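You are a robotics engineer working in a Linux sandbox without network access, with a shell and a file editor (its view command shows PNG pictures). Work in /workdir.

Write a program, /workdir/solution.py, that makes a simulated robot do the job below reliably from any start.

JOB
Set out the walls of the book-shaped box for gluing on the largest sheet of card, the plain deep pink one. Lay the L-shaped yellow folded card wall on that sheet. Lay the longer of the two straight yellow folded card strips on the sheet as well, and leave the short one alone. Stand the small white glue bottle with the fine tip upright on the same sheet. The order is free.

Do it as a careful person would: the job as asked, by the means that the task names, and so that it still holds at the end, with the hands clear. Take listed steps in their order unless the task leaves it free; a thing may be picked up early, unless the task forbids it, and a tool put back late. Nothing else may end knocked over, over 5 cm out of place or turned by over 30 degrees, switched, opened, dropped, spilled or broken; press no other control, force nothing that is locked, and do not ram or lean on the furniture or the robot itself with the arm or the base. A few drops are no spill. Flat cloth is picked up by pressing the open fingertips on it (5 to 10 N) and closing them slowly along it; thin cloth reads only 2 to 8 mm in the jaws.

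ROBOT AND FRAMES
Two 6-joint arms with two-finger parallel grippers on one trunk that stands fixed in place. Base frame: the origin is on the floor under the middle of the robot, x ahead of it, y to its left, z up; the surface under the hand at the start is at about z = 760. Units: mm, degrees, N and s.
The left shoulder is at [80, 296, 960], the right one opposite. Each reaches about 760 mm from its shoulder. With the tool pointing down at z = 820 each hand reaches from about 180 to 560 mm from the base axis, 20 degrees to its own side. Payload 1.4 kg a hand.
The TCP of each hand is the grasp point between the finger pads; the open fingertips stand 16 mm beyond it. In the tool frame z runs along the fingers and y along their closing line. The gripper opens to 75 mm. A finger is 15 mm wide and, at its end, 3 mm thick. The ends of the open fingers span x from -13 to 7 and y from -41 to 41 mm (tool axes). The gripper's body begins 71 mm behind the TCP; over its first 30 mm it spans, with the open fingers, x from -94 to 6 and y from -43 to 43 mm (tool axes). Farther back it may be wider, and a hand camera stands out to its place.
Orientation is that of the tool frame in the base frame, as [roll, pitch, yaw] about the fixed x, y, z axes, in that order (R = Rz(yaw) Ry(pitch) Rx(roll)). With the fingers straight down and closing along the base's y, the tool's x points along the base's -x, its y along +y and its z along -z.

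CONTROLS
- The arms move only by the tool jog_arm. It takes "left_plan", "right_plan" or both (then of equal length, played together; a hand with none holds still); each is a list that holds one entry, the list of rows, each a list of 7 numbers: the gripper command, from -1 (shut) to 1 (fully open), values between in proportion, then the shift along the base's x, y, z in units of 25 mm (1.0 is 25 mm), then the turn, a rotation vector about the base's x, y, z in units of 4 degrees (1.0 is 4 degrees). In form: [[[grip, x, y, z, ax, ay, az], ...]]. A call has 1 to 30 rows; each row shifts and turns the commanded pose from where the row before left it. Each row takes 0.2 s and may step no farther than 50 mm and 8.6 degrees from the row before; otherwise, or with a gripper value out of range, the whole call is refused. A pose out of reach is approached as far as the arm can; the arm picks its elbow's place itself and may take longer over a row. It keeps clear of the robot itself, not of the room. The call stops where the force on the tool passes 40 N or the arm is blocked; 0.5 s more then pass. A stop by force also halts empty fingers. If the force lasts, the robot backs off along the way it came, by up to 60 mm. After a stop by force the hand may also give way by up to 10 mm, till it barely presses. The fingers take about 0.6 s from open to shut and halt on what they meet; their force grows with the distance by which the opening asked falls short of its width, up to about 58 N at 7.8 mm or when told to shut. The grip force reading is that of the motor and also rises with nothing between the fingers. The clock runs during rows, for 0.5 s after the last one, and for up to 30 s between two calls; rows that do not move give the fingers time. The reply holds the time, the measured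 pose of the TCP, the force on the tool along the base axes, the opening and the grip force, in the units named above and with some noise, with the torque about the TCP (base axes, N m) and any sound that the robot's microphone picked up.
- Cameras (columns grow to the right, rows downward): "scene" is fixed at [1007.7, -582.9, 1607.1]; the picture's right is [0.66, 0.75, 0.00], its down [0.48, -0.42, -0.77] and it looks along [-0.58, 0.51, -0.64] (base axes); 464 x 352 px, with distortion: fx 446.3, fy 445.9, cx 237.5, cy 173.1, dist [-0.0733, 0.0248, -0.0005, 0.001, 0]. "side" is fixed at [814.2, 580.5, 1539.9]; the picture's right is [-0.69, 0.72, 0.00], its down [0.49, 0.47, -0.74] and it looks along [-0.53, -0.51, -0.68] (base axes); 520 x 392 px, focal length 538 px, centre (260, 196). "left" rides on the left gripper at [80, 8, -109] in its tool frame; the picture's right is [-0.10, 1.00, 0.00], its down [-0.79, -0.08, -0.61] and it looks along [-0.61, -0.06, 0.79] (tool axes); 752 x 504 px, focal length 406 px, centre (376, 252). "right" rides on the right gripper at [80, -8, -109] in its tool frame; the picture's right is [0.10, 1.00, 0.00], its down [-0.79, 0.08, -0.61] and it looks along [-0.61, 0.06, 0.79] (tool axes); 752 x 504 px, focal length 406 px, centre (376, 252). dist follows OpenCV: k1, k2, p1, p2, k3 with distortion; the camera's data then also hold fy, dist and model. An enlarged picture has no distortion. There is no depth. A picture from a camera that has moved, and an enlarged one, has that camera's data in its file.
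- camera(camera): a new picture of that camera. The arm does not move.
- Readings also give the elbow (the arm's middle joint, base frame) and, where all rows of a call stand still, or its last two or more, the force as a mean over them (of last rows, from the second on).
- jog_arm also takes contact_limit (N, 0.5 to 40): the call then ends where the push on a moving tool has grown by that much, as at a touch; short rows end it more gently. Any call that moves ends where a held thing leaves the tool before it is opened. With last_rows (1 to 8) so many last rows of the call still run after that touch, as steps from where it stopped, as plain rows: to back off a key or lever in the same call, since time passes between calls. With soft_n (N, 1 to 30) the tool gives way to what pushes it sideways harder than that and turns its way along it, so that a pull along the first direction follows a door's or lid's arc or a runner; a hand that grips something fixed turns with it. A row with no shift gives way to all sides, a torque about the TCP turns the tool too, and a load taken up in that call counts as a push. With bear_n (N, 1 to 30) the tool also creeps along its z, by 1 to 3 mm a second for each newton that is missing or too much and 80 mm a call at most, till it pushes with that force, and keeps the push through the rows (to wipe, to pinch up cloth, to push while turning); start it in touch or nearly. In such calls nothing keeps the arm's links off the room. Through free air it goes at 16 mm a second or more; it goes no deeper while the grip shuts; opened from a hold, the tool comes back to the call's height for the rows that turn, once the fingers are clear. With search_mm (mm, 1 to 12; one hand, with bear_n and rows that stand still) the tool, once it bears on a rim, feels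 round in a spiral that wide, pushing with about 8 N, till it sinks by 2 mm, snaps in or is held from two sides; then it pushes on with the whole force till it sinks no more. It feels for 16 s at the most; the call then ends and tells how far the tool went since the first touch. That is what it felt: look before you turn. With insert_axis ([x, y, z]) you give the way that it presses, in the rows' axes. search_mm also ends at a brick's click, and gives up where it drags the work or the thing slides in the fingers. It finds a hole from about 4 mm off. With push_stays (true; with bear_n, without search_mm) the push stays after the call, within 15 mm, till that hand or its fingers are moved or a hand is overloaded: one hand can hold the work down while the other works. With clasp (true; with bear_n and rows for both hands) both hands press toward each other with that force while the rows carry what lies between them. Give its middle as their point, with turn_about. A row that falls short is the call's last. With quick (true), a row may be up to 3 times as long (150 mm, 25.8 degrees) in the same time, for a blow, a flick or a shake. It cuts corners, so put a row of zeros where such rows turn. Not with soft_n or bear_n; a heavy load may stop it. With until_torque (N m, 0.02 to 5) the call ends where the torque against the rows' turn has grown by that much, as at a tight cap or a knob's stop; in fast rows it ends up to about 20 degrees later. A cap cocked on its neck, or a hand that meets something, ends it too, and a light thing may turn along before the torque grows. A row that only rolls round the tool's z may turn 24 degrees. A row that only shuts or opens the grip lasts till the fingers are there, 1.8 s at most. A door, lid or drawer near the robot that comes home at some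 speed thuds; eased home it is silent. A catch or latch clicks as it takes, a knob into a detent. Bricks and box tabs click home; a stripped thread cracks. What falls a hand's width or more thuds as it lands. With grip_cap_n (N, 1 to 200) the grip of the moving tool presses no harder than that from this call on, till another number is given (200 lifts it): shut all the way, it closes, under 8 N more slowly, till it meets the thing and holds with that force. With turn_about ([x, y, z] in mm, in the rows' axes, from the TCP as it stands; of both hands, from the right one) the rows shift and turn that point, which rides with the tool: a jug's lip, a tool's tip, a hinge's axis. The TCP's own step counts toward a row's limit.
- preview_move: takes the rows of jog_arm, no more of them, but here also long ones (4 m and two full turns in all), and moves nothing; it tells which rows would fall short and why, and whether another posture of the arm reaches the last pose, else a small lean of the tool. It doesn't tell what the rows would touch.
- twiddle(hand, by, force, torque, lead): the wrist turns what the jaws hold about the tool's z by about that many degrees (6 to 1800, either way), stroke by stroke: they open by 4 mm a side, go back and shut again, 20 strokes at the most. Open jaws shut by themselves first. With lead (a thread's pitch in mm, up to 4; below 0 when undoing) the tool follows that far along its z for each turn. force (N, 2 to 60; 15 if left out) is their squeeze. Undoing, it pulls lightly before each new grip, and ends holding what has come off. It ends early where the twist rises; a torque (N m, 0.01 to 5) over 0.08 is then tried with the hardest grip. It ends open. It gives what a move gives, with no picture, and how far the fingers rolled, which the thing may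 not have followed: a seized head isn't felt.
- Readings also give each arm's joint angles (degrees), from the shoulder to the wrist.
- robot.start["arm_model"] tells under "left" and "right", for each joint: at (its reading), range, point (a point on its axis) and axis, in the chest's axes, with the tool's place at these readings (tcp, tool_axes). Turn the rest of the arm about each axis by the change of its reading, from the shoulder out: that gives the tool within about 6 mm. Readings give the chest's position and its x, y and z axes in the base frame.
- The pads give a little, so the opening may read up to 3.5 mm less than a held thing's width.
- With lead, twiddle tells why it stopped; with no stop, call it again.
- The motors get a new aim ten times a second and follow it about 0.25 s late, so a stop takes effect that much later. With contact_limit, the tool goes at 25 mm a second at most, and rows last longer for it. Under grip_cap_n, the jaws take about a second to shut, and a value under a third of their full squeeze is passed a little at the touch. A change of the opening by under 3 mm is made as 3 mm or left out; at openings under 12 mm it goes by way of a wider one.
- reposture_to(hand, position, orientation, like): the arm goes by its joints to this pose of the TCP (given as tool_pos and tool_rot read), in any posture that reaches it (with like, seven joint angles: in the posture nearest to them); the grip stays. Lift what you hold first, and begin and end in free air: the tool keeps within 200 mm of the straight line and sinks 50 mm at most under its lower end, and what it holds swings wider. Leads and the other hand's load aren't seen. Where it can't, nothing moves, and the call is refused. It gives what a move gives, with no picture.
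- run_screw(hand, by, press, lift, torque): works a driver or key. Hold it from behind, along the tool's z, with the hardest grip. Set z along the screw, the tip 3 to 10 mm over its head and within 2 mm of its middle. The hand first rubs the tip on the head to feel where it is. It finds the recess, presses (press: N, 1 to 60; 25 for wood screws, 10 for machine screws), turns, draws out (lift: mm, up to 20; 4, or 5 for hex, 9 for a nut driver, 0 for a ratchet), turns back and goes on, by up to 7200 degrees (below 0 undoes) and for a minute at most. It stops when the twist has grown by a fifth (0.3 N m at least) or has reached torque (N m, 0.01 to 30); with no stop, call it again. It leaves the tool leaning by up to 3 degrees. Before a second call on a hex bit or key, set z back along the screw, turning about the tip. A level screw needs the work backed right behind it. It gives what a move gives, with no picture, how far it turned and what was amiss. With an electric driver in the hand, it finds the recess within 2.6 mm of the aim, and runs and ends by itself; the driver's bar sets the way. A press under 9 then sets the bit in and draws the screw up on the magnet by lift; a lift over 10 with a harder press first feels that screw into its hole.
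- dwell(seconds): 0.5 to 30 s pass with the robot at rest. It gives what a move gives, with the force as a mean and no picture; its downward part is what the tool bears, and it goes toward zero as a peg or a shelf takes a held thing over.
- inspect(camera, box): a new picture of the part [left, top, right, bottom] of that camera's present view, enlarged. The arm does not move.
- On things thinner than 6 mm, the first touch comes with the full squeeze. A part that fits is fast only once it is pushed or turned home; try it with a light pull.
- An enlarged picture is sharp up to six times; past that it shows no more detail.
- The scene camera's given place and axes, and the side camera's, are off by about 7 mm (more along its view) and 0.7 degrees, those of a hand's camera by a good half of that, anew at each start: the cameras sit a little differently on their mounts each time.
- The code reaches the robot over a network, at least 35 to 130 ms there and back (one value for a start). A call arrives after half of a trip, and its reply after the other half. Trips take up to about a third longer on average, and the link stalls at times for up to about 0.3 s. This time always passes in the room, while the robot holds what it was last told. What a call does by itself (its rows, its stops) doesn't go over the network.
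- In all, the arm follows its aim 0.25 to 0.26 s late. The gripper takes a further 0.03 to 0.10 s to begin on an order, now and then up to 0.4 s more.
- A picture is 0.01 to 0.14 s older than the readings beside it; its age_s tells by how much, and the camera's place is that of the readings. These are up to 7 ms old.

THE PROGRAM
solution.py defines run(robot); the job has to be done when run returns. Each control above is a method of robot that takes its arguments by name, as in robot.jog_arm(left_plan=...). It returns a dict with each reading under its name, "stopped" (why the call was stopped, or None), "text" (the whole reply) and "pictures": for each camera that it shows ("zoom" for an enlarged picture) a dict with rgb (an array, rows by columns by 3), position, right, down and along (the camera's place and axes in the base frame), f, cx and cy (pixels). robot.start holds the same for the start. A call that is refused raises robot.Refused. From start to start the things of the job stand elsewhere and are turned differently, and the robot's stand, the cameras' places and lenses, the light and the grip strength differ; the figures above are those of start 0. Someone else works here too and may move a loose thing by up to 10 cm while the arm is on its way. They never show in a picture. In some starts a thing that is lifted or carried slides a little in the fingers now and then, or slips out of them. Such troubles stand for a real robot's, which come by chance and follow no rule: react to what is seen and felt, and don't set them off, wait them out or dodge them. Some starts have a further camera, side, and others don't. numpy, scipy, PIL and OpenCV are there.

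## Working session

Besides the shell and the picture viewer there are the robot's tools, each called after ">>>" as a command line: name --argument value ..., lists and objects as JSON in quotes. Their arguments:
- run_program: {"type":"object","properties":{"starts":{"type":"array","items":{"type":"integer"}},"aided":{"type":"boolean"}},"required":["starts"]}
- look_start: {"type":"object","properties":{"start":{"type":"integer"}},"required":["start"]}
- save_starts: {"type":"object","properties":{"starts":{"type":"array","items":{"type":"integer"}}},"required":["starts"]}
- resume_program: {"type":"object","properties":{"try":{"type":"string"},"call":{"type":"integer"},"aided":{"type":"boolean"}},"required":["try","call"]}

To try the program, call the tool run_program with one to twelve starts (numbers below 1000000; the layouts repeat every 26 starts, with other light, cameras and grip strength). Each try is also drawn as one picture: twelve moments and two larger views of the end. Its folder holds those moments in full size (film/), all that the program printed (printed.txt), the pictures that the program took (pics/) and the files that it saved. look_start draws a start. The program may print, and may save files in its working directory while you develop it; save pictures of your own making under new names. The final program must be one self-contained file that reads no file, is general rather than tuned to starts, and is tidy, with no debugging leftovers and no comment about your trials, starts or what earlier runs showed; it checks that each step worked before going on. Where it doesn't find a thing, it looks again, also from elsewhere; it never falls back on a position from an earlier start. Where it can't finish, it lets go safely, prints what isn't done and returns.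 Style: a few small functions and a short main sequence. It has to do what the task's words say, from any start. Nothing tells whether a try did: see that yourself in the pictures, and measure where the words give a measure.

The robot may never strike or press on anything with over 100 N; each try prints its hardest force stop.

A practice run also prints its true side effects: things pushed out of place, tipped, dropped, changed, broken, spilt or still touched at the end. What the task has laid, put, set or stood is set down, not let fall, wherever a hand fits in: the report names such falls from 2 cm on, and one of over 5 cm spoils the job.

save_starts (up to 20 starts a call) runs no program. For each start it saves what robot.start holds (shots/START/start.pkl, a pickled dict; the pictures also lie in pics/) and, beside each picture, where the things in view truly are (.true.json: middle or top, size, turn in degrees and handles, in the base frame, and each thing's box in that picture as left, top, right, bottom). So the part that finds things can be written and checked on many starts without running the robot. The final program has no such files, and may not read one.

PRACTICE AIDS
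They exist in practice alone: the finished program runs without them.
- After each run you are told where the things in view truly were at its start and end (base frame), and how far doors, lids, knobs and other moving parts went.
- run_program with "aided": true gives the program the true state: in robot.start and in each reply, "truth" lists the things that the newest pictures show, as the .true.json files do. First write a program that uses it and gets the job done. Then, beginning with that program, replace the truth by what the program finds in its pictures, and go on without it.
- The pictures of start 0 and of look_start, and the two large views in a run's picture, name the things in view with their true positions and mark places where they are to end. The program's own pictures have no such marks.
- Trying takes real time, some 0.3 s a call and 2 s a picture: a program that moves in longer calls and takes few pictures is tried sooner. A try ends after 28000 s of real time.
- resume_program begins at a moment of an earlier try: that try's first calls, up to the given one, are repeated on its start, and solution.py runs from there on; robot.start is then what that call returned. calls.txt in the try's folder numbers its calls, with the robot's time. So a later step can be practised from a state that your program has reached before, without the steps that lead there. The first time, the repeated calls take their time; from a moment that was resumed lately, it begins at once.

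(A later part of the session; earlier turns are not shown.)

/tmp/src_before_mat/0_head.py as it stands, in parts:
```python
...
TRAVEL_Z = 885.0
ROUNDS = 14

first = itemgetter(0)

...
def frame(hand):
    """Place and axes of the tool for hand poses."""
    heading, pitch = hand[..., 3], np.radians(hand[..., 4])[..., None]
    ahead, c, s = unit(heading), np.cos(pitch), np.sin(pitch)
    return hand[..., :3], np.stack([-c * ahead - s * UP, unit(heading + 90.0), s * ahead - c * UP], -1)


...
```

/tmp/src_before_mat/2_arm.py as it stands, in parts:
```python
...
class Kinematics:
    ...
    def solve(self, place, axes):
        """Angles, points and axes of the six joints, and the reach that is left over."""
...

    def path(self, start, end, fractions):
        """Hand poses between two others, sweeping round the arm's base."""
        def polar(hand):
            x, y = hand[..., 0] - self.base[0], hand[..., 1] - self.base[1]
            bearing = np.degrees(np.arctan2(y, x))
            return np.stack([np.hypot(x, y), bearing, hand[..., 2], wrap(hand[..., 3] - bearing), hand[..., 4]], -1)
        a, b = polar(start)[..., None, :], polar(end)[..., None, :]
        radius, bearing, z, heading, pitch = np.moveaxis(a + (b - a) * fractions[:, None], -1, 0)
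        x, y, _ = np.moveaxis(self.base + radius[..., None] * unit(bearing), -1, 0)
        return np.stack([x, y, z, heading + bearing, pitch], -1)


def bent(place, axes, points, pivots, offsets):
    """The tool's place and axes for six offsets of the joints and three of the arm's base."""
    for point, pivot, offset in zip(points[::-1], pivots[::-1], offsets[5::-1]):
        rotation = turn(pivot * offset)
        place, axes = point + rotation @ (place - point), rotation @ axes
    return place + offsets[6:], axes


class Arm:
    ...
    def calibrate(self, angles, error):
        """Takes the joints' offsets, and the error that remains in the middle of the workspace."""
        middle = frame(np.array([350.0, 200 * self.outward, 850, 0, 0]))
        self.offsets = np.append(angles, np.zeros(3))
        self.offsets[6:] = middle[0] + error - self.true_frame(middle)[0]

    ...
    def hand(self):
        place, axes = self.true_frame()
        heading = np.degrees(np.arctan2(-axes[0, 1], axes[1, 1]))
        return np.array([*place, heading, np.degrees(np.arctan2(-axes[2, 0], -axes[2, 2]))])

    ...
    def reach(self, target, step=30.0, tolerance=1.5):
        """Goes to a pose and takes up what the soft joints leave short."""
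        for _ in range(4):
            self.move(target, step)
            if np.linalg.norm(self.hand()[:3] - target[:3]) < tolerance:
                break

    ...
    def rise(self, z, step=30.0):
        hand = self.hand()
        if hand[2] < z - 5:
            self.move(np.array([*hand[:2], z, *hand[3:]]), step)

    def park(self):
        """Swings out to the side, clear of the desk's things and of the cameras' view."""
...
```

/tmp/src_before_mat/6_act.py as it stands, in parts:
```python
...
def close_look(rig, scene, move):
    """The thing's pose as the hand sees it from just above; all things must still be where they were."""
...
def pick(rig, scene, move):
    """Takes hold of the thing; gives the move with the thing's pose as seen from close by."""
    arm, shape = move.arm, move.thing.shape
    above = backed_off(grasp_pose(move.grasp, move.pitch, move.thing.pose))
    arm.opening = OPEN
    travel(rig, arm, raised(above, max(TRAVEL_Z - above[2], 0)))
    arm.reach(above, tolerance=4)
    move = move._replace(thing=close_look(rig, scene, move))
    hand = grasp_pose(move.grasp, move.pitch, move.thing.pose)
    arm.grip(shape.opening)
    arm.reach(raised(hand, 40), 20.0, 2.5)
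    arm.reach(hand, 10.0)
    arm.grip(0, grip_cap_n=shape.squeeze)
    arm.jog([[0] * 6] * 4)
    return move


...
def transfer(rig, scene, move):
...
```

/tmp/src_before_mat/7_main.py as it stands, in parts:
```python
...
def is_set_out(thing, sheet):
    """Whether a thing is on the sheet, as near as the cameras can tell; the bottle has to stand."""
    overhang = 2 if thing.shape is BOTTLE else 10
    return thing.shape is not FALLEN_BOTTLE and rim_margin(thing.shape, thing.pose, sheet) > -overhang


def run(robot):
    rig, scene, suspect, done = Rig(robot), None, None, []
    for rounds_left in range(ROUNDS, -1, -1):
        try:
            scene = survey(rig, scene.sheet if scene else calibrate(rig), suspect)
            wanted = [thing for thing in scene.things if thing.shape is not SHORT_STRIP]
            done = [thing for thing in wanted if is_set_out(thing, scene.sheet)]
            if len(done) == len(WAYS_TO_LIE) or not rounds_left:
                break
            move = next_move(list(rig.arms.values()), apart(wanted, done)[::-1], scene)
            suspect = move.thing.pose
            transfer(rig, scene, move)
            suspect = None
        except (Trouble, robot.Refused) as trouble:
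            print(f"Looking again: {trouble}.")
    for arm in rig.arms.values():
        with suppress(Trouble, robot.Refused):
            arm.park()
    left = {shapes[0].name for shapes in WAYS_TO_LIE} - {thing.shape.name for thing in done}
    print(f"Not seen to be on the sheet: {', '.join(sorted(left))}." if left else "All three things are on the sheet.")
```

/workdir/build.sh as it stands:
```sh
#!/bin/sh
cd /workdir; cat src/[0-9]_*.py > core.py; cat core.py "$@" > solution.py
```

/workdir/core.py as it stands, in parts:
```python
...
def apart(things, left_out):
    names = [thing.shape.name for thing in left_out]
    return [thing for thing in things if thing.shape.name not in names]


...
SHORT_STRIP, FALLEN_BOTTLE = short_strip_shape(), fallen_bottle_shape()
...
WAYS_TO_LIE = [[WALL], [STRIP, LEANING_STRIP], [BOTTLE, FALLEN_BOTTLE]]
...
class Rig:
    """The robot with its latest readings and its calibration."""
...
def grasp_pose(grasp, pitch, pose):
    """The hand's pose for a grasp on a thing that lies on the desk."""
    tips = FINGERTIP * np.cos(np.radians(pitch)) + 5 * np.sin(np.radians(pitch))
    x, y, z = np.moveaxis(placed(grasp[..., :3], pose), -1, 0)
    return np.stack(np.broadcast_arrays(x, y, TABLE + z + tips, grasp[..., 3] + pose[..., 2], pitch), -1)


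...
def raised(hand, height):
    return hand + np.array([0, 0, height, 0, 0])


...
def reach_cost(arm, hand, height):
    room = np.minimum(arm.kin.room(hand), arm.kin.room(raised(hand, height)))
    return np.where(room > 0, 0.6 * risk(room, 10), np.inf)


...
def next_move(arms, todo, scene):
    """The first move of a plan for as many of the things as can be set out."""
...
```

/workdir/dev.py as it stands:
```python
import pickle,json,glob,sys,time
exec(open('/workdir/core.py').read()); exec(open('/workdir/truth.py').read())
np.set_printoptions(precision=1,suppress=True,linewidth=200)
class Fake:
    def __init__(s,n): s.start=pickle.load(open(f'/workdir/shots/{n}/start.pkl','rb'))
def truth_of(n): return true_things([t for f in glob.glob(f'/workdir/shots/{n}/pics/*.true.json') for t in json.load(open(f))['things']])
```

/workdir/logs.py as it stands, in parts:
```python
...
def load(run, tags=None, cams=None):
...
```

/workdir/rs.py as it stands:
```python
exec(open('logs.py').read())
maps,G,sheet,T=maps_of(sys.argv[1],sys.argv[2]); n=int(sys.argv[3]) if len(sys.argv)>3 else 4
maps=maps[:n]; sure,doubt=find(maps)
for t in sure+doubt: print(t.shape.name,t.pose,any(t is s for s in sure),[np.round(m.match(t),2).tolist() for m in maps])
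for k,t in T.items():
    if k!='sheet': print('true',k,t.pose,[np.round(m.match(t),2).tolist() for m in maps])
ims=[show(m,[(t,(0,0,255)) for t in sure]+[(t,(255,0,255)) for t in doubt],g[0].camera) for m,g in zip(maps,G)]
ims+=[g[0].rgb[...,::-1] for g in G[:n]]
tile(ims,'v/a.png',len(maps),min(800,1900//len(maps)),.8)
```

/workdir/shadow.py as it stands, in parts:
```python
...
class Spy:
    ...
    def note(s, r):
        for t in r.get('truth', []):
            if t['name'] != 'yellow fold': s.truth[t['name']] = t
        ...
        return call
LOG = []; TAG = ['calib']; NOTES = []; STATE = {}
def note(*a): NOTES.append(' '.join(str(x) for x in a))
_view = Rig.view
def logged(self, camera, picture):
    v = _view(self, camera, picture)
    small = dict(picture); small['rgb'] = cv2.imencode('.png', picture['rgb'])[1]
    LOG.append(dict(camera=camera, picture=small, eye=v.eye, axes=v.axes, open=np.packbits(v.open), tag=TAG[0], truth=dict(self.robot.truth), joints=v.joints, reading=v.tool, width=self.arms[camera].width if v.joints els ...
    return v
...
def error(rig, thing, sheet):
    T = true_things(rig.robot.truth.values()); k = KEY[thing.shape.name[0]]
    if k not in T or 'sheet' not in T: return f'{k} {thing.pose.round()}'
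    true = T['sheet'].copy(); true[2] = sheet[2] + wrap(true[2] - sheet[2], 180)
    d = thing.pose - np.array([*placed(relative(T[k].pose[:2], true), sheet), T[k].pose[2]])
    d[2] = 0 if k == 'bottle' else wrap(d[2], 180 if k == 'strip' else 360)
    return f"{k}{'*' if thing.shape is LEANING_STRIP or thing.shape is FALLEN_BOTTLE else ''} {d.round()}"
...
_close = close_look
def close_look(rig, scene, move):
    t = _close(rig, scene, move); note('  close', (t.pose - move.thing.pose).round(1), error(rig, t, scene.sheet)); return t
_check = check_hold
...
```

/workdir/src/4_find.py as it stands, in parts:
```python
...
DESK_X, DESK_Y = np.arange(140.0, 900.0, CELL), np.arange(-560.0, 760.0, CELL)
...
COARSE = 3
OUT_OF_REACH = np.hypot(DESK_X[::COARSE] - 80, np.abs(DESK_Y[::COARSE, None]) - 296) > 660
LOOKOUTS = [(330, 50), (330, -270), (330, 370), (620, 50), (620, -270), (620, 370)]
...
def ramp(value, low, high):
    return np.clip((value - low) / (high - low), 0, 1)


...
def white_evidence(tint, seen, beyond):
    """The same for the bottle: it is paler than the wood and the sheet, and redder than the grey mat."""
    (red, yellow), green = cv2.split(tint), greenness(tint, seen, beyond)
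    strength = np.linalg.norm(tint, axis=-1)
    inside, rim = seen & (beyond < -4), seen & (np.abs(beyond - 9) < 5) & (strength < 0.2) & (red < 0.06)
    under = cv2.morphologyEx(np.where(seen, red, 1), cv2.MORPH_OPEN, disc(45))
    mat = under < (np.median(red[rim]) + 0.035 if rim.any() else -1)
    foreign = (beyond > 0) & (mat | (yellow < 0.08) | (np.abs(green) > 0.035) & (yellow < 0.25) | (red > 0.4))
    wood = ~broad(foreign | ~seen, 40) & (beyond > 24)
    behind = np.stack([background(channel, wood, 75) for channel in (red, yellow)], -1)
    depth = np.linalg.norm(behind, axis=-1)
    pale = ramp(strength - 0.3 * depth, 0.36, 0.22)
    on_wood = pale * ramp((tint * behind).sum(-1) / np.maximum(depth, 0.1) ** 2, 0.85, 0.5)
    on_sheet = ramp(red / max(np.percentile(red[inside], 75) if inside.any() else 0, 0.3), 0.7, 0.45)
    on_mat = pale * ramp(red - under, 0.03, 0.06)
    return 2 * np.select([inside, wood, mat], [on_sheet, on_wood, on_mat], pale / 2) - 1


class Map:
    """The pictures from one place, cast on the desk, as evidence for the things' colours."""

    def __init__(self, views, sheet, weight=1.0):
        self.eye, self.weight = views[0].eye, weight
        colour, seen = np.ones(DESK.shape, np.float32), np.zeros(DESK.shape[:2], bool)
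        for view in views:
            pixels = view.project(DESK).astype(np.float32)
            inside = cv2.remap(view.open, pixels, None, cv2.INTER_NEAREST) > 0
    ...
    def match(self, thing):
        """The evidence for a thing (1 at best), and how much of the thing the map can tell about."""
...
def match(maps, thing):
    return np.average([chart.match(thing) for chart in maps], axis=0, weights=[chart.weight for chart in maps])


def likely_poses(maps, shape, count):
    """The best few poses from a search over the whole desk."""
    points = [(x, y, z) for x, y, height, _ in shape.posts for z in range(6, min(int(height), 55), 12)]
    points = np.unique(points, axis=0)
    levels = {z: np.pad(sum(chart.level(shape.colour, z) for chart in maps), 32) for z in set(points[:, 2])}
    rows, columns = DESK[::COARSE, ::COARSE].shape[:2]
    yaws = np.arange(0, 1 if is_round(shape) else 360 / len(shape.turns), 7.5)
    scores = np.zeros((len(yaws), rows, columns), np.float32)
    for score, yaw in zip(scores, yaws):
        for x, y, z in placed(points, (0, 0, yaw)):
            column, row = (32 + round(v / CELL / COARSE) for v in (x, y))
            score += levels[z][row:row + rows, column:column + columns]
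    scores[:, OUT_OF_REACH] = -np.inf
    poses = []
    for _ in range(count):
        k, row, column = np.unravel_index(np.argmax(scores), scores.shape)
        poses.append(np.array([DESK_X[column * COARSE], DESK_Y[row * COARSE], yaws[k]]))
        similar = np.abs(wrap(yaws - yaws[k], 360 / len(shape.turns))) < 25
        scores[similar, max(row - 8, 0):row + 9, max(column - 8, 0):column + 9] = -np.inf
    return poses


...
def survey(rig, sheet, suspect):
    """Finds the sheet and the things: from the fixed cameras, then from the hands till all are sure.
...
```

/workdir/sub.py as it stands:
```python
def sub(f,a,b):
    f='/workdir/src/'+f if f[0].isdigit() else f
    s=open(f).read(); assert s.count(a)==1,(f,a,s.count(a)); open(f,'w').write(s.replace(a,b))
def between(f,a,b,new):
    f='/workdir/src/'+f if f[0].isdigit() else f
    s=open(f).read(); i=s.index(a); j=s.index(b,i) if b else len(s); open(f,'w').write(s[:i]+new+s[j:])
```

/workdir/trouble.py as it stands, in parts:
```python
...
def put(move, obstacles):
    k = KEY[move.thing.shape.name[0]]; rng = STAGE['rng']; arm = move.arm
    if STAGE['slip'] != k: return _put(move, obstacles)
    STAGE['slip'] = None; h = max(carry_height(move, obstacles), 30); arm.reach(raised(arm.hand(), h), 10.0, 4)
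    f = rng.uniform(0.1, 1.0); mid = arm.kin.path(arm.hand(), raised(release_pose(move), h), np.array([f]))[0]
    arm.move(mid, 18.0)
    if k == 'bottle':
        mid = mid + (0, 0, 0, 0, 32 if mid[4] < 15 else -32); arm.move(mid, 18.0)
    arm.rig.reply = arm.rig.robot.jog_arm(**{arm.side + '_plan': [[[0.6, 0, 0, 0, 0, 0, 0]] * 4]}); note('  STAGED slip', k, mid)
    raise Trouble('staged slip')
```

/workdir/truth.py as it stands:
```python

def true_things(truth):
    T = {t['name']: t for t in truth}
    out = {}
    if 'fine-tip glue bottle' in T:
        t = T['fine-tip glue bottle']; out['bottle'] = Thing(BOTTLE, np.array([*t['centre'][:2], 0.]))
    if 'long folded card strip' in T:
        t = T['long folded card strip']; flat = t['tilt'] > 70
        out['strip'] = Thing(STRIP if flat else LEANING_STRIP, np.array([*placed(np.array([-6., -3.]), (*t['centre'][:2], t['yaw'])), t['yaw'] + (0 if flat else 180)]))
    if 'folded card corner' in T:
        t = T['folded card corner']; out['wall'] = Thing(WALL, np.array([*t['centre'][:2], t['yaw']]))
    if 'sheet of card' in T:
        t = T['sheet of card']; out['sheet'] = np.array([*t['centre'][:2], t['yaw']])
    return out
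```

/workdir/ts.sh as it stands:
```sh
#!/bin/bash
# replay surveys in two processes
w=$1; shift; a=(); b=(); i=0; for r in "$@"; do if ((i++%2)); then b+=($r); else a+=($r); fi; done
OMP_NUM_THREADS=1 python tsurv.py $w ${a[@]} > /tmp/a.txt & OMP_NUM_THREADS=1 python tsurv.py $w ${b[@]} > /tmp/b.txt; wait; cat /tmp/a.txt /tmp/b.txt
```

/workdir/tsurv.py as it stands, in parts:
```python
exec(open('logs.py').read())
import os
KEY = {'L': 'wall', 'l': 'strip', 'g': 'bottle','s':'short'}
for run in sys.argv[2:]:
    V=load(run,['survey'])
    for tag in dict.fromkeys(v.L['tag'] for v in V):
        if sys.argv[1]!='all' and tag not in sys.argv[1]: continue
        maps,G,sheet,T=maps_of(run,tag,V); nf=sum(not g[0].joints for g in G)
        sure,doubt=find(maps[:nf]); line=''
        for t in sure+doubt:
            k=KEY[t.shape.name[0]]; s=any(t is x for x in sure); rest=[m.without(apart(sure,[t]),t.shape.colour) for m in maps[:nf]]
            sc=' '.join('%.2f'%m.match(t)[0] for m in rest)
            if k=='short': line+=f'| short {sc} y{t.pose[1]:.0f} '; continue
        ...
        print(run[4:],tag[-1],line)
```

View /workdir/v/a.png

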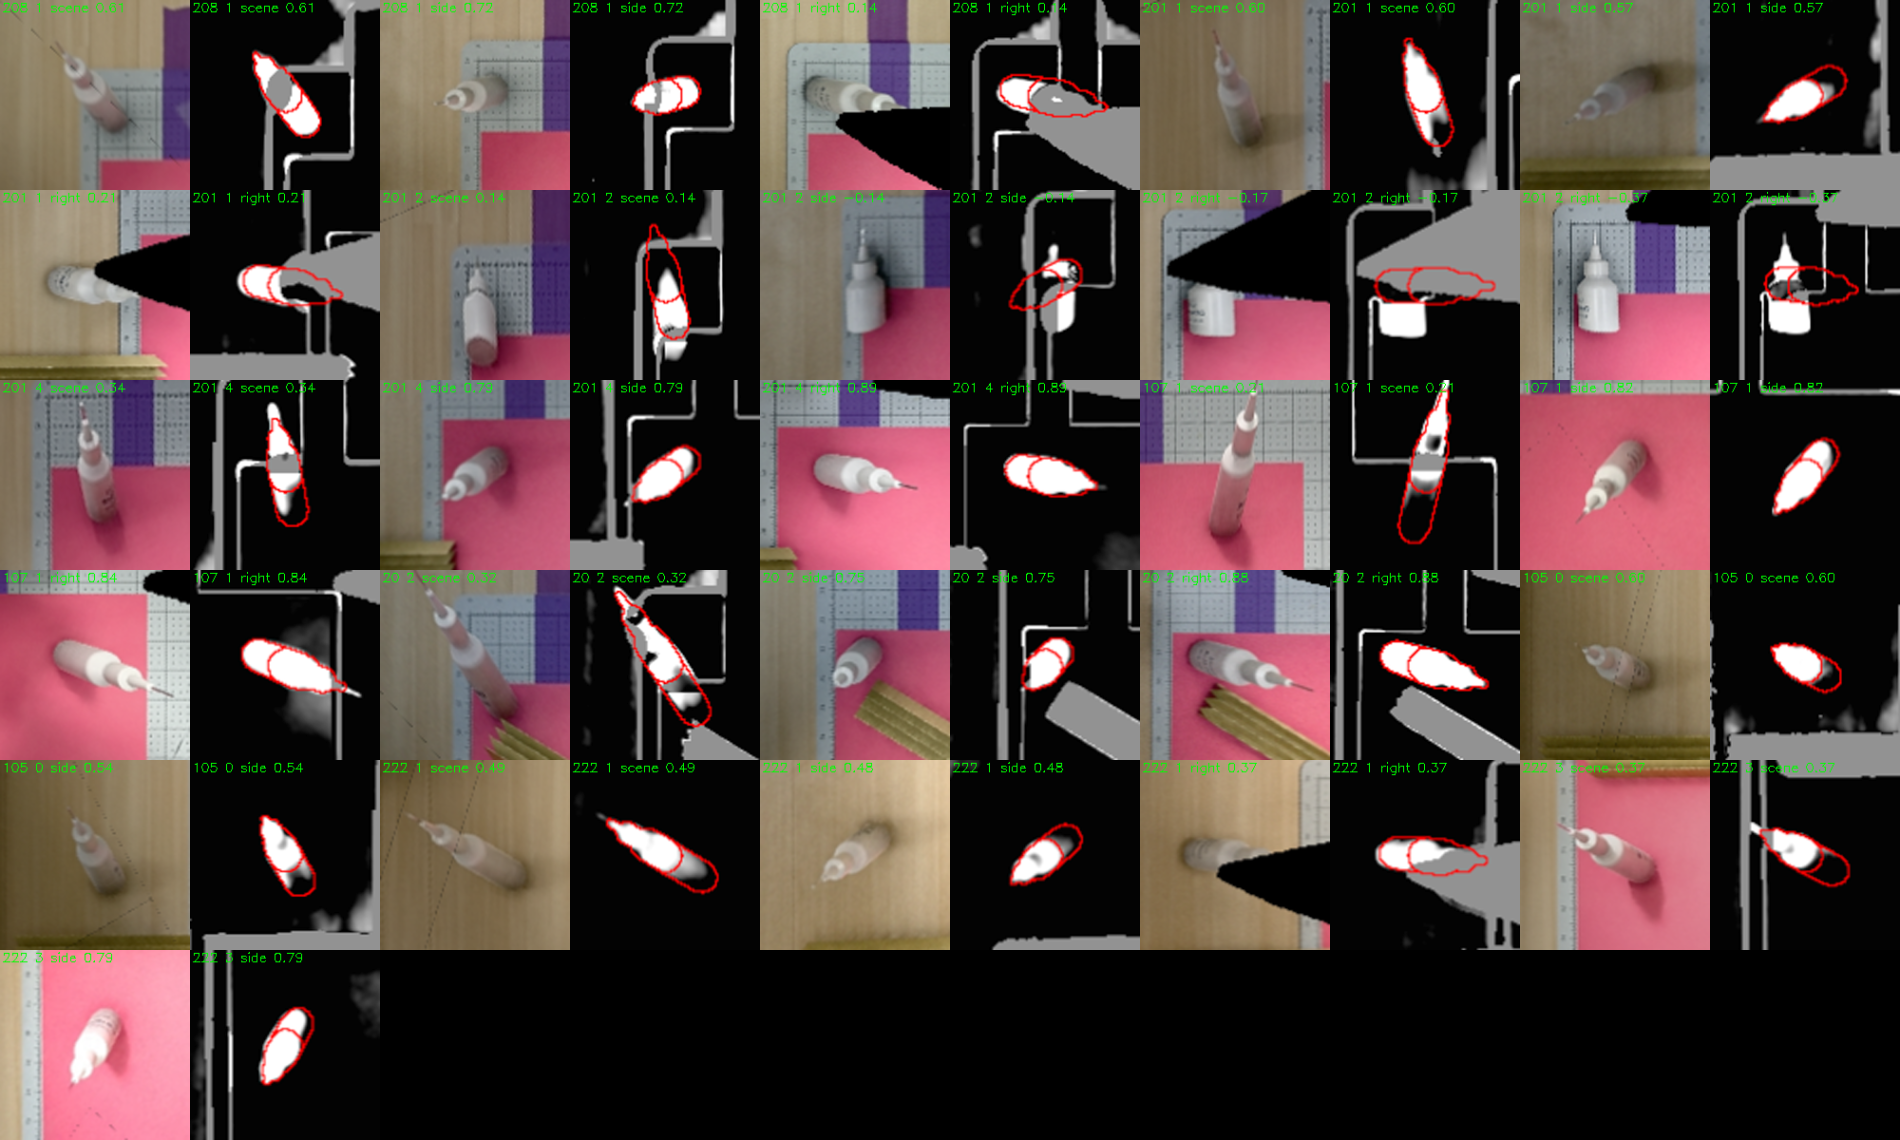

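```bash
cd /workdir; ./ts.sh all $(ls runs | grep -E '^(008|009|011)') > /tmp/after.txt 2>&1; python - <<'EOF'
import re
def rd(f):
    return {tuple(l.split()[:2]):[p.strip() for p in l.split('|')[1:]] for l in open(f) if l.startswith('start')}
a,b=rd('/tmp/before.txt'),rd('/tmp/after.txt')
import numpy as np
d=[]
for k in a:
    pa=[p for p in a[k] if p[0]=='b'][0]; pb=[p for p in b[k] if p[0]=='b'][0]
    sa,sb=[np.array(list(map(float,p.split()[1:3]))) for p in (pa,pb)]; d.append(sb-sa)
    oa,ob=[[p for p in x[k] if p[0]!='b'] for x in (a,b)]
    if pa.split()[0]!=pb.split()[0] or '[' in pb or (sb-sa).min()<-0.08 or oa!=ob: print(k,pa,'->',pb, '' if oa==ob else (oa,ob))
print(np.mean(d,0),len(d))
EOF
```

```text
('start107', '1') b? 0.03 0.84 -> b 0.21 0.83 
('start107', '2') b? 0.05 0.84 -> b 0.23 0.82 
('start107', '3') b? 0.06 0.81 -> b 0.25 0.82 
('start201', '2') b? 0.07 0.22 [ 7. 26.  0.] -> b* 0.65 0.40 [ 126. -170.  -91.] 
('start201', '4') b? 0.20 0.79 -> b 0.35 0.78 
('start209', '2') b* 0.71 0.71 [ -8. -15.  64.] -> b* 0.71 0.70 [ -8. -15.  64.] 
('start20', '2') b? 0.08 0.80 -> b 0.35 0.74 
('start20', '3') b? 0.08 0.78 -> b 0.36 0.74 
('start208', '1') b? 0.18 0.46 -> b 0.59 0.73 
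('start208', '2') b* 0.83 0.80 [-12.  12. -56.] -> b* 0.83 0.78 [-11.  12. -58.] 
('start208', '3') b* 0.73 0.78 [-11.  12. -55.] -> b* 0.73 0.78 [-11.  12. -55.] 
('start208', '4') b* 0.82 0.71 [  2. -18. 102.] -> b* 0.83 0.70 [  2. -18. 102.] 
('start208', '5') b* 0.85 0.85 [ -9. -15.  66.] -> b* 0.85 0.84 [ -9. -15.  66.] 
('start208', '6') b* 0.73 0.83 [   7.   15. -119.] -> b* 0.72 0.83 [   7.   15. -120.] 
[0.02631579 0.00168421] 95
```

```bash
cd /workdir; python rs.py 011_start201 survey2 2
```

```text
long strip [ 398.7 -121.2    0. ] True [[0.73, 0.81], [0.95, 0.99]]
L-shaped wall [369.5  79.5 269. ] True [[0.85, 0.92], [0.8, 0.92]]
short strip [312.2 504.2  90. ] True [[0.0, 0.0], [0.9, 0.98]]
glue bottle [ 612.1 -428.9  268.6] True [[0.65, 0.92], [0.4, 0.67]]
true bottle [ 487.1 -258.7   -0.3] [[0.14, 0.78], [-0.14, 0.56]]
true strip [ 399.8 -121.2   -1.3] [[0.72, 0.8], [0.92, 0.99]]
true wall [369.8  79.9 -90.3] [[0.85, 0.92], [0.79, 0.91]]
```

View /workdir/v/a.png

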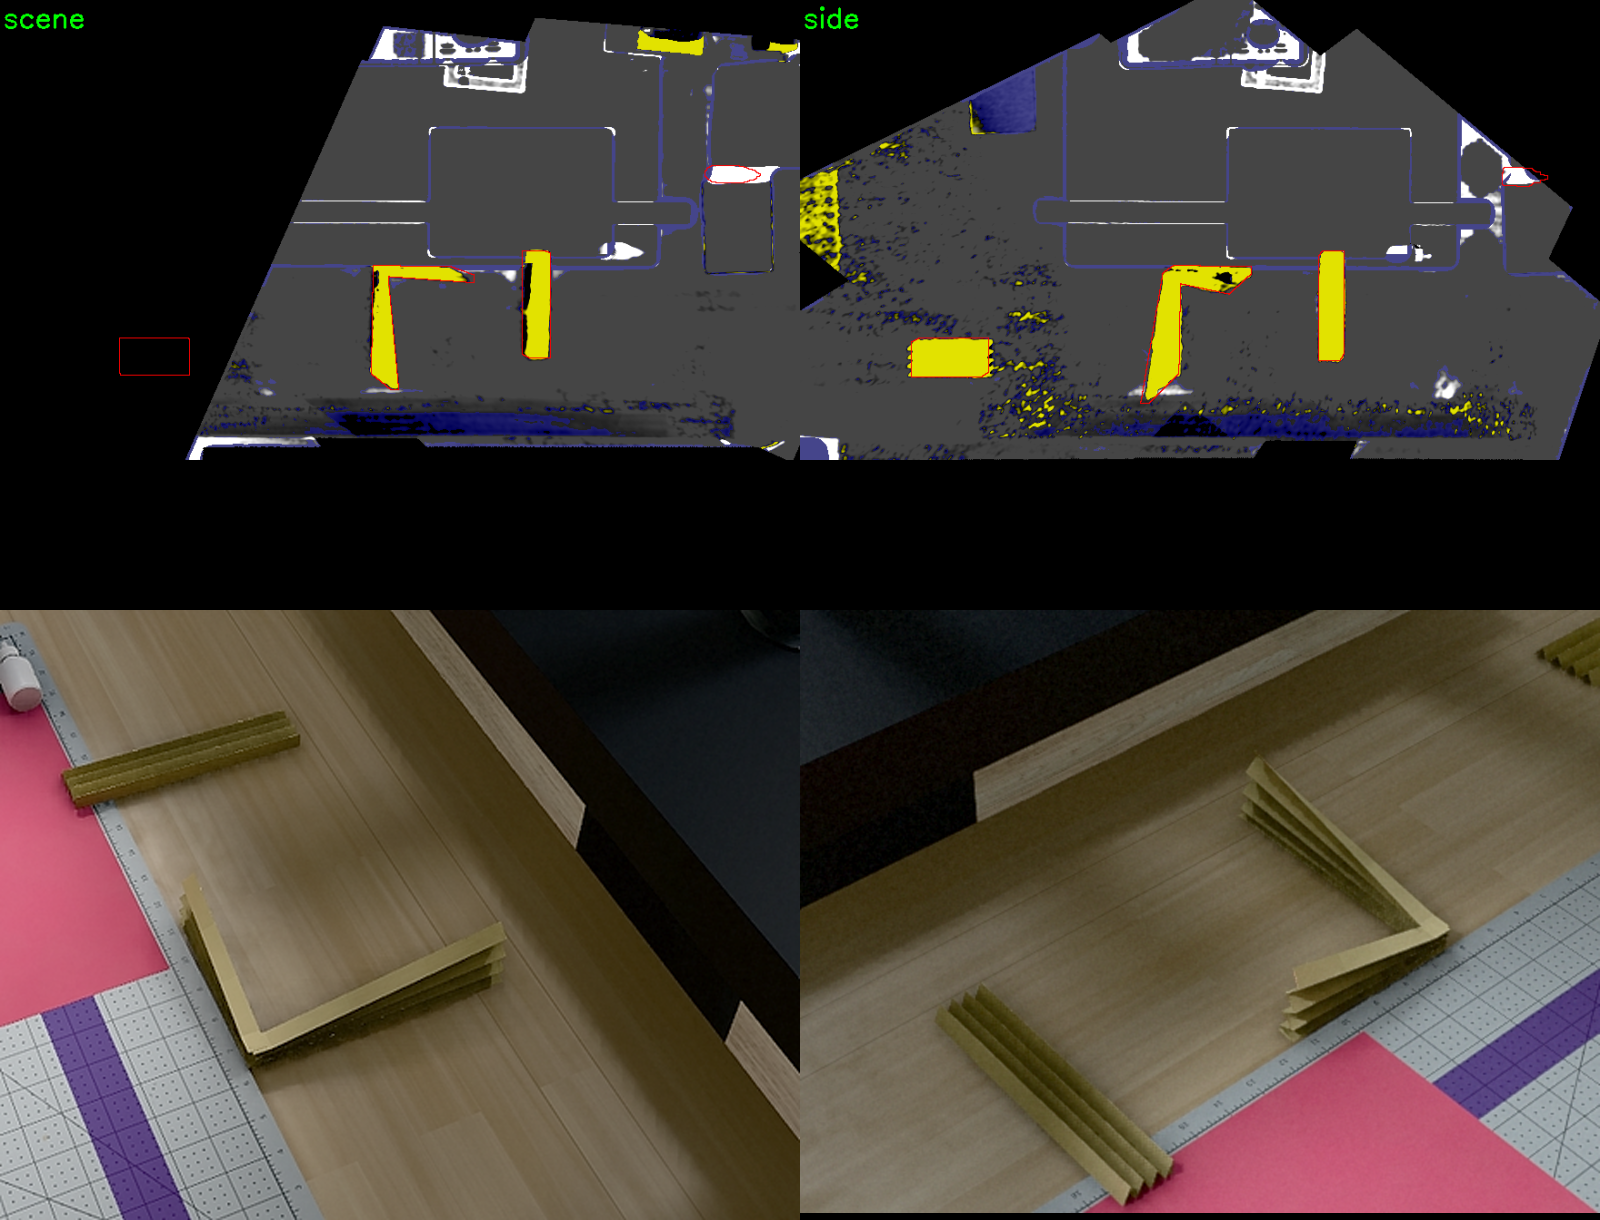

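```bash
cd /workdir; cat > t.py <<'EOF'
exec(open('dev.py').read())
rig=Rig(Fake(0)); arm=rig.arms['right']
for r in range(560,700,10):
    h=grasp_pose(np.array([0,0,17.,0]),37.,np.array([60+r,-300,0.])); print(r, reach_cost(arm,h,100).round(2), reach_cost(arm,h,70).round(2),end=' | ')
print()
for n in range(26):
    T={t['name']:t for f in glob.glob(f'shots/{n}/pics/*.true.json') for t in json.load(open(f))['things']}
    if n==0: print(list(T))
    c=T.get('card frame'); print(n, np.round(T['sheet of card']['centre'][:2]), c and (np.round(c['centre'][:2]), c['size']), end='; ')
EOF
python t.py
```

```text
560 0.0 0.0 | 570 0.01 0.01 | 580 0.03 0.01 | 590 0.08 0.04 | 600 0.22 0.09 | 610 0.57 0.25 | 620 inf inf | 630 inf inf | 640 inf inf | 650 inf inf | 660 inf inf | 670 inf inf | 680 inf inf | 690 inf inf | 
['folded card corner', 'sheet of card', 'long folded card strip', 'fine-tip glue bottle', 'yellow fold']
0 [530.  50.] None; 1 [530. -50.] None; 2 [530.  50.] None; 3 [580.   0.] None; 4 [ 580. -100.] None; 5 [ 530. -100.] None; 6 [530.   0.] None; 7 [630. -50.] None; 8 [580. -50.] None; 9 [ 630. -100.] None; 10 [ 530. -100.] None; 11 [630.   0.] None; 12 [580.   0.] None; 13 [530. -50.] None; 14 [ 580. -100.] None; 15 [ 580. -150.] None; 16 [ 622. -127.] None; 17 [ 580. -100.] None; 18 [530. -50.] None; 19 [ 580. -100.] None; 20 [680.   0.] None; 21 [530. -50.] None; 22 [580.   0.] None; 23 [ 530. -150.] None; 24 [530. -50.] None; 25 [ 530. -150.] None; 
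```

```bash
cd /workdir; cat > t.py <<'EOF'
from sub import *
sub('4_find.py','OUT_OF_REACH = np.hypot(DESK_X[::COARSE] - 80, np.abs(DESK_Y[::COARSE, None]) - 296) > 660','BEYOND_REACH = np.hypot(DESK_X[::COARSE] - 60, np.abs(DESK_Y[::COARSE, None]) - 300) - 625')
sub('4_find.py','    scores[:, OUT_OF_REACH] = -np.inf','    scores[:, BEYOND_REACH > np.abs(shape.grasps[:, :2]).max()] = -np.inf')
sub('4_find.py','''    mat = under < (np.median(red[rim]) + 0.035 if rim.any() else -1)
''','''    mat = np.abs(under - (np.median(red[rim]) if rim.any() else np.inf) + 0.03) < 0.065
''')
EOF
python t.py; ./build.sh; cat > cmp.py <<'EOF'
import re
def rd(f):
    return {tuple(l.split()[:2]):[p.strip() for p in l.split('|')[1:]] for l in open(f) if l.startswith('start')}
a,b=rd('/tmp/before.txt'),rd('/tmp/after.txt')
import numpy as np
d=[]
for k in a:
    pa=[p for p in a[k] if p[0]=='b'][0]; pb=[p for p in b[k] if p[0]=='b'][0]
    sa,sb=[np.array(list(map(float,p.split()[1:3]))) for p in (pa,pb)]; d.append(sb-sa)
    oa,ob=[[p for p in x[k] if p[0]!='b'] for x in (a,b)]
    if pa.split()[0]!=pb.split()[0] or '[' in pb or (sb-sa).min()<-0.08 or oa!=ob: print(k,pa,'->',pb, '' if oa==ob else (oa,ob))
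print(np.mean(d,0),len(d))
EOF
./ts.sh all $(ls runs | grep -E '^(008|009|011)') > /tmp/after.txt 2>&1; python cmp.py; python rs.py 011_start201 survey2 4
```

```text
('start107', '1') b? 0.03 0.84 -> b 0.21 0.83 
('start107', '2') b? 0.05 0.84 -> b 0.23 0.82 
('start107', '3') b? 0.06 0.81 -> b 0.25 0.82 
('start201', '2') b? 0.07 0.22 [ 7. 26.  0.] -> b* 0.47 0.25 [ -0.  16. -92.] 
('start201', '4') b? 0.20 0.79 -> b 0.35 0.78 
('start209', '2') b* 0.71 0.71 [ -8. -15.  64.] -> b* 0.71 0.70 [ -8. -15.  64.] 
('start20', '2') b? 0.08 0.80 -> b 0.35 0.74 
('start20', '3') b? 0.08 0.78 -> b 0.36 0.74 
('start208', '1') b? 0.18 0.46 -> b 0.59 0.73 
('start208', '2') b* 0.83 0.80 [-12.  12. -56.] -> b* 0.83 0.80 [-12.  12. -56.] 
('start208', '3') b* 0.73 0.78 [-11.  12. -55.] -> b* 0.73 0.78 [-11.  12. -55.] 
('start208', '4') b* 0.82 0.71 [  2. -18. 102.] -> b* 0.82 0.71 [  2. -18. 102.] 
('start208', '5') b* 0.85 0.85 [ -9. -15.  66.] -> b* 0.85 0.85 [ -9. -15.  66.] 
('start208', '6') b* 0.73 0.83 [   7.   15. -119.] -> b* 0.73 0.83 [   7.   15. -119.] 
[0.02442105 0.00052632] 95
long strip [ 398.  -123.9    0. ] True [[0.7, 0.85], [0.86, 0.97], [0.87, 0.98], [0.65, 0.77]]
L-shaped wall [369.   79.3 268.9] True [[0.84, 0.92], [0.81, 0.92], [0.18, 0.5], [0.02, 0.14]]
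short strip [312.2 504.2  90. ] True [[0.0, 0.0], [0.9, 0.98], [0.0, 0.0], [0.0, 0.0]]
glue bottle [ 485.9 -243.3  267.2] True [[0.43, 0.71], [0.24, 0.61], [0.31, 0.63], [0.49, 0.83]]
true bottle [ 487.1 -258.7   -0.3] [[0.14, 0.78], [-0.15, 0.56], [-0.17, 0.12], [-0.37, 0.69]]
true strip [ 399.8 -121.2   -1.3] [[0.72, 0.8], [0.92, 0.99], [0.72, 0.97], [0.52, 0.79]]
true wall [369.8  79.9 -90.3] [[0.85, 0.92], [0.79, 0.91], [0.15, 0.5], [0.01, 0.14]]
```

View /workdir/v/a.png

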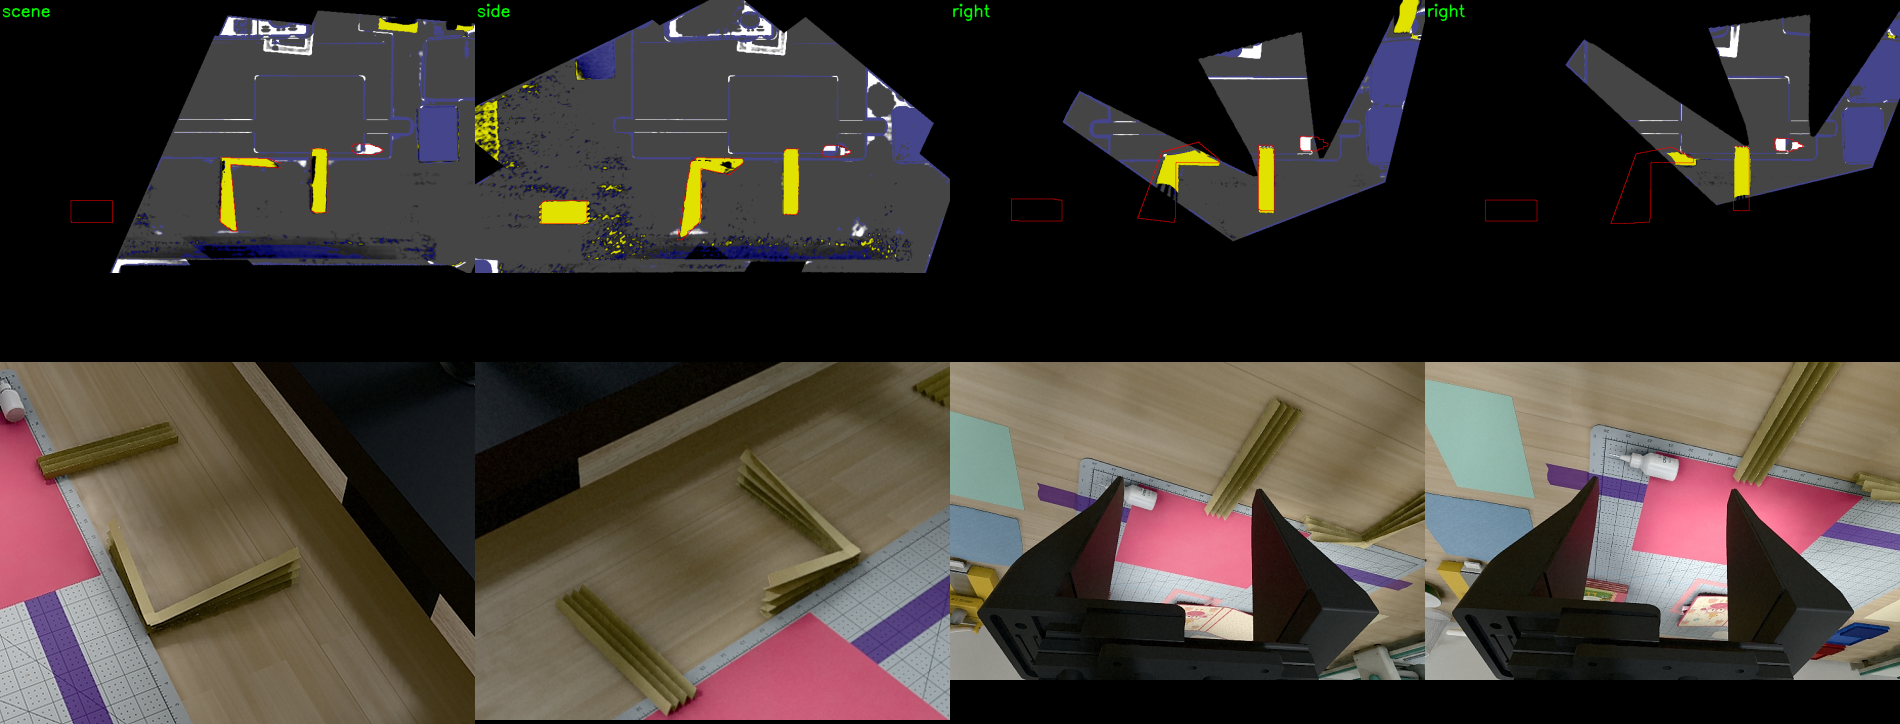

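```bash
cd /workdir; cat > t.py <<'EOF'
from sub import *
between('4_find.py','    pale = ramp(strength - 0.3 * depth','class Map','''    pale = ramp(strength - 0.3 * depth, 0.36, 0.22)
    pale *= ramp((tint * behind).sum(-1) / np.maximum(depth, 0.1) ** 2, 0.85, 0.5)
    on_sheet = ramp(red / max(np.percentile(red[inside], 75) if inside.any() else 0, 0.3), 0.7, 0.45)
    on_mat = pale * ramp(red - under, 0.03, 0.06)
    return 2 * np.select([inside, wood, mat], [on_sheet, pale, on_mat], pale / 2) - 1


''')
sub('2_arm.py','''    def path(self, start''','''    def drawn_in(self, hand):
        """The pose, brought toward the arm's base as far as it takes to keep the elbow bent."""
        inward = np.append(self.base[:2] - hand[:2], np.zeros(3))
        poses = hand + np.linspace(0, 0.4, 81)[:, None] * inward
        return poses[np.argmax(self.solve(*frame(poses))[3] > 10)]

    def path(self, start''')
sub('2_arm.py','self.move(np.array([*hand[:2], z, *hand[3:]]), step)','self.move(self.kin.drawn_in(np.array([*hand[:2], z, *hand[3:]])), step)')
sub('6_act.py','''    arm.reach(raised(hand, 40), 20.0, 2.5)
''','''    arm.reach(raised(hand, 40), 20.0, 2.5)
    close_look(rig, scene, move)
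''')
between('7_main.py','def run(robot)',None,'''def run(robot):
    rig, scene, suspect, done, setbacks = Rig(robot), None, None, [], 0
    for rounds_left in range(ROUNDS, -1, -1):
        try:
            scene = survey(rig, scene.sheet if scene else calibrate(rig), suspect)
            wanted = [thing for thing in scene.things if thing.shape is not SHORT_STRIP]
            done = [thing for thing in wanted if is_set_out(thing, scene.sheet)]
            if len(done) == len(WAYS_TO_LIE) or not rounds_left:
                break
            move = next_move(list(rig.arms.values()), apart(wanted, done)[::-1], scene)
            suspect = move.thing.pose
            transfer(rig, scene, move)
            suspect, setbacks = None, 0
        except (Trouble, robot.Refused) as trouble:
            print(f"A step did not work: {trouble}.")
            setbacks += 1
            if setbacks == SETBACKS_IN_A_ROW:
                break
    for arm in rig.arms.values():
        with suppress(Trouble, robot.Refused):
            arm.park()
    left = {shapes[0].name for shapes in WAYS_TO_LIE} - {thing.shape.name for thing in done}
    print(f"Not seen to be on the sheet: {', '.join(sorted(left))}." if left else "All three things are on the sheet.")
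''')
sub('0_head.py','ROUNDS = 14\n','ROUNDS = 14\nSETBACKS_IN_A_ROW = 5\n')
sub('trouble.py','''mid = mid + (0, 0, 0, 0, 32 if mid[4] < 15 else -32); arm.move(mid, 18.0)''','''mid = max((mid + (0, 0, 0, 0, p) for p in (32, -32)), key=arm.kin.room); arm.move(arm.kin.drawn_in(mid), 18.0)''')
sub('shadow.py','''    t = _close(rig, scene, move); note('  close', (t.pose - move.thing.pose).round(1), error(rig, t, scene.sheet)); return t''','''    t = _close(rig, scene, move); note('  close', (t.pose - move.thing.pose).round(1), error(rig, t, scene.sheet), np.round(Map([[v for v in VIEWS if v.joints][-1]], scene.sheet).match(t), 2).tolist()); return t''')
sub('shadow.py','''    v = _view(self, camera, picture)
''','''    v = _view(self, camera, picture); VIEWS.append(v); del VIEWS[:-4]
''')
sub('shadow.py','LOG = []; TAG','VIEWS = []; LOG = []; TAG')
EOF
python t.py; cat > t_b.py <<'EOF'
MOVED, SLIP = ['wall', 'strip'], ['wall', 'strip']
EOF
cat > noside.py <<'EOF'

_spy = Spy.__init__
def spy(s, robot):
    _spy(s, robot); s.start = dict(robot.start); s.start['pictures'] = {k: v for k, v in robot.start['pictures'].items() if k != 'side'}
Spy.__init__ = spy
EOF
./build.sh truth.py shadow.py noside.py; ./ts.sh all 011_start201 011_start208 009_start107 008_start20 | cut -c1-150 | awk -F'|' '{print $1, $NF}'
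```

```text
start201 0   b 0.45 0.51 
start201 1   b 0.60 0.58 
start201 2   b* 0.47 0.25 [ -0.  16. -92.]
start201 3   b 0.69 0.73 
start201 4   b 0.35 0.78 
start201 5   b 0.37 0.78 
start201 6   b 0.41 0.81 
start107 0   b 0.61 0.35 
start107 1   b 0.21 0.83 
start107 2   b 0.23 0.82 
start107 3   b 0.25 0.82 
start208 0   b 0.58 0.61 
start208 1   b 0.59 0.73 
start208 2   b* 0.83 0.80 [-12.  12. -56.]
start208 3   b* 0.73 0.78 [-11.  12. -55.]
start208 4   b* 0.82 0.71 [  2. -18. 102.]
start208 5   b* 0.85 0.85 [ -9. -15.  66.]
start208 6   b* 0.73 0.83 [   7.   15. -119.]
start208 7   b 0.66 0.45 
start208 8   b 0.58 0.80 
start208 9   b 0.59 0.79 
start208 0   b 0.60 0.79 
start20 0   b 0.82 0.72 
start20 1   b 0.82 0.70 
start20 2   b 0.35 0.74 
start20 3   b 0.36 0.74 
```

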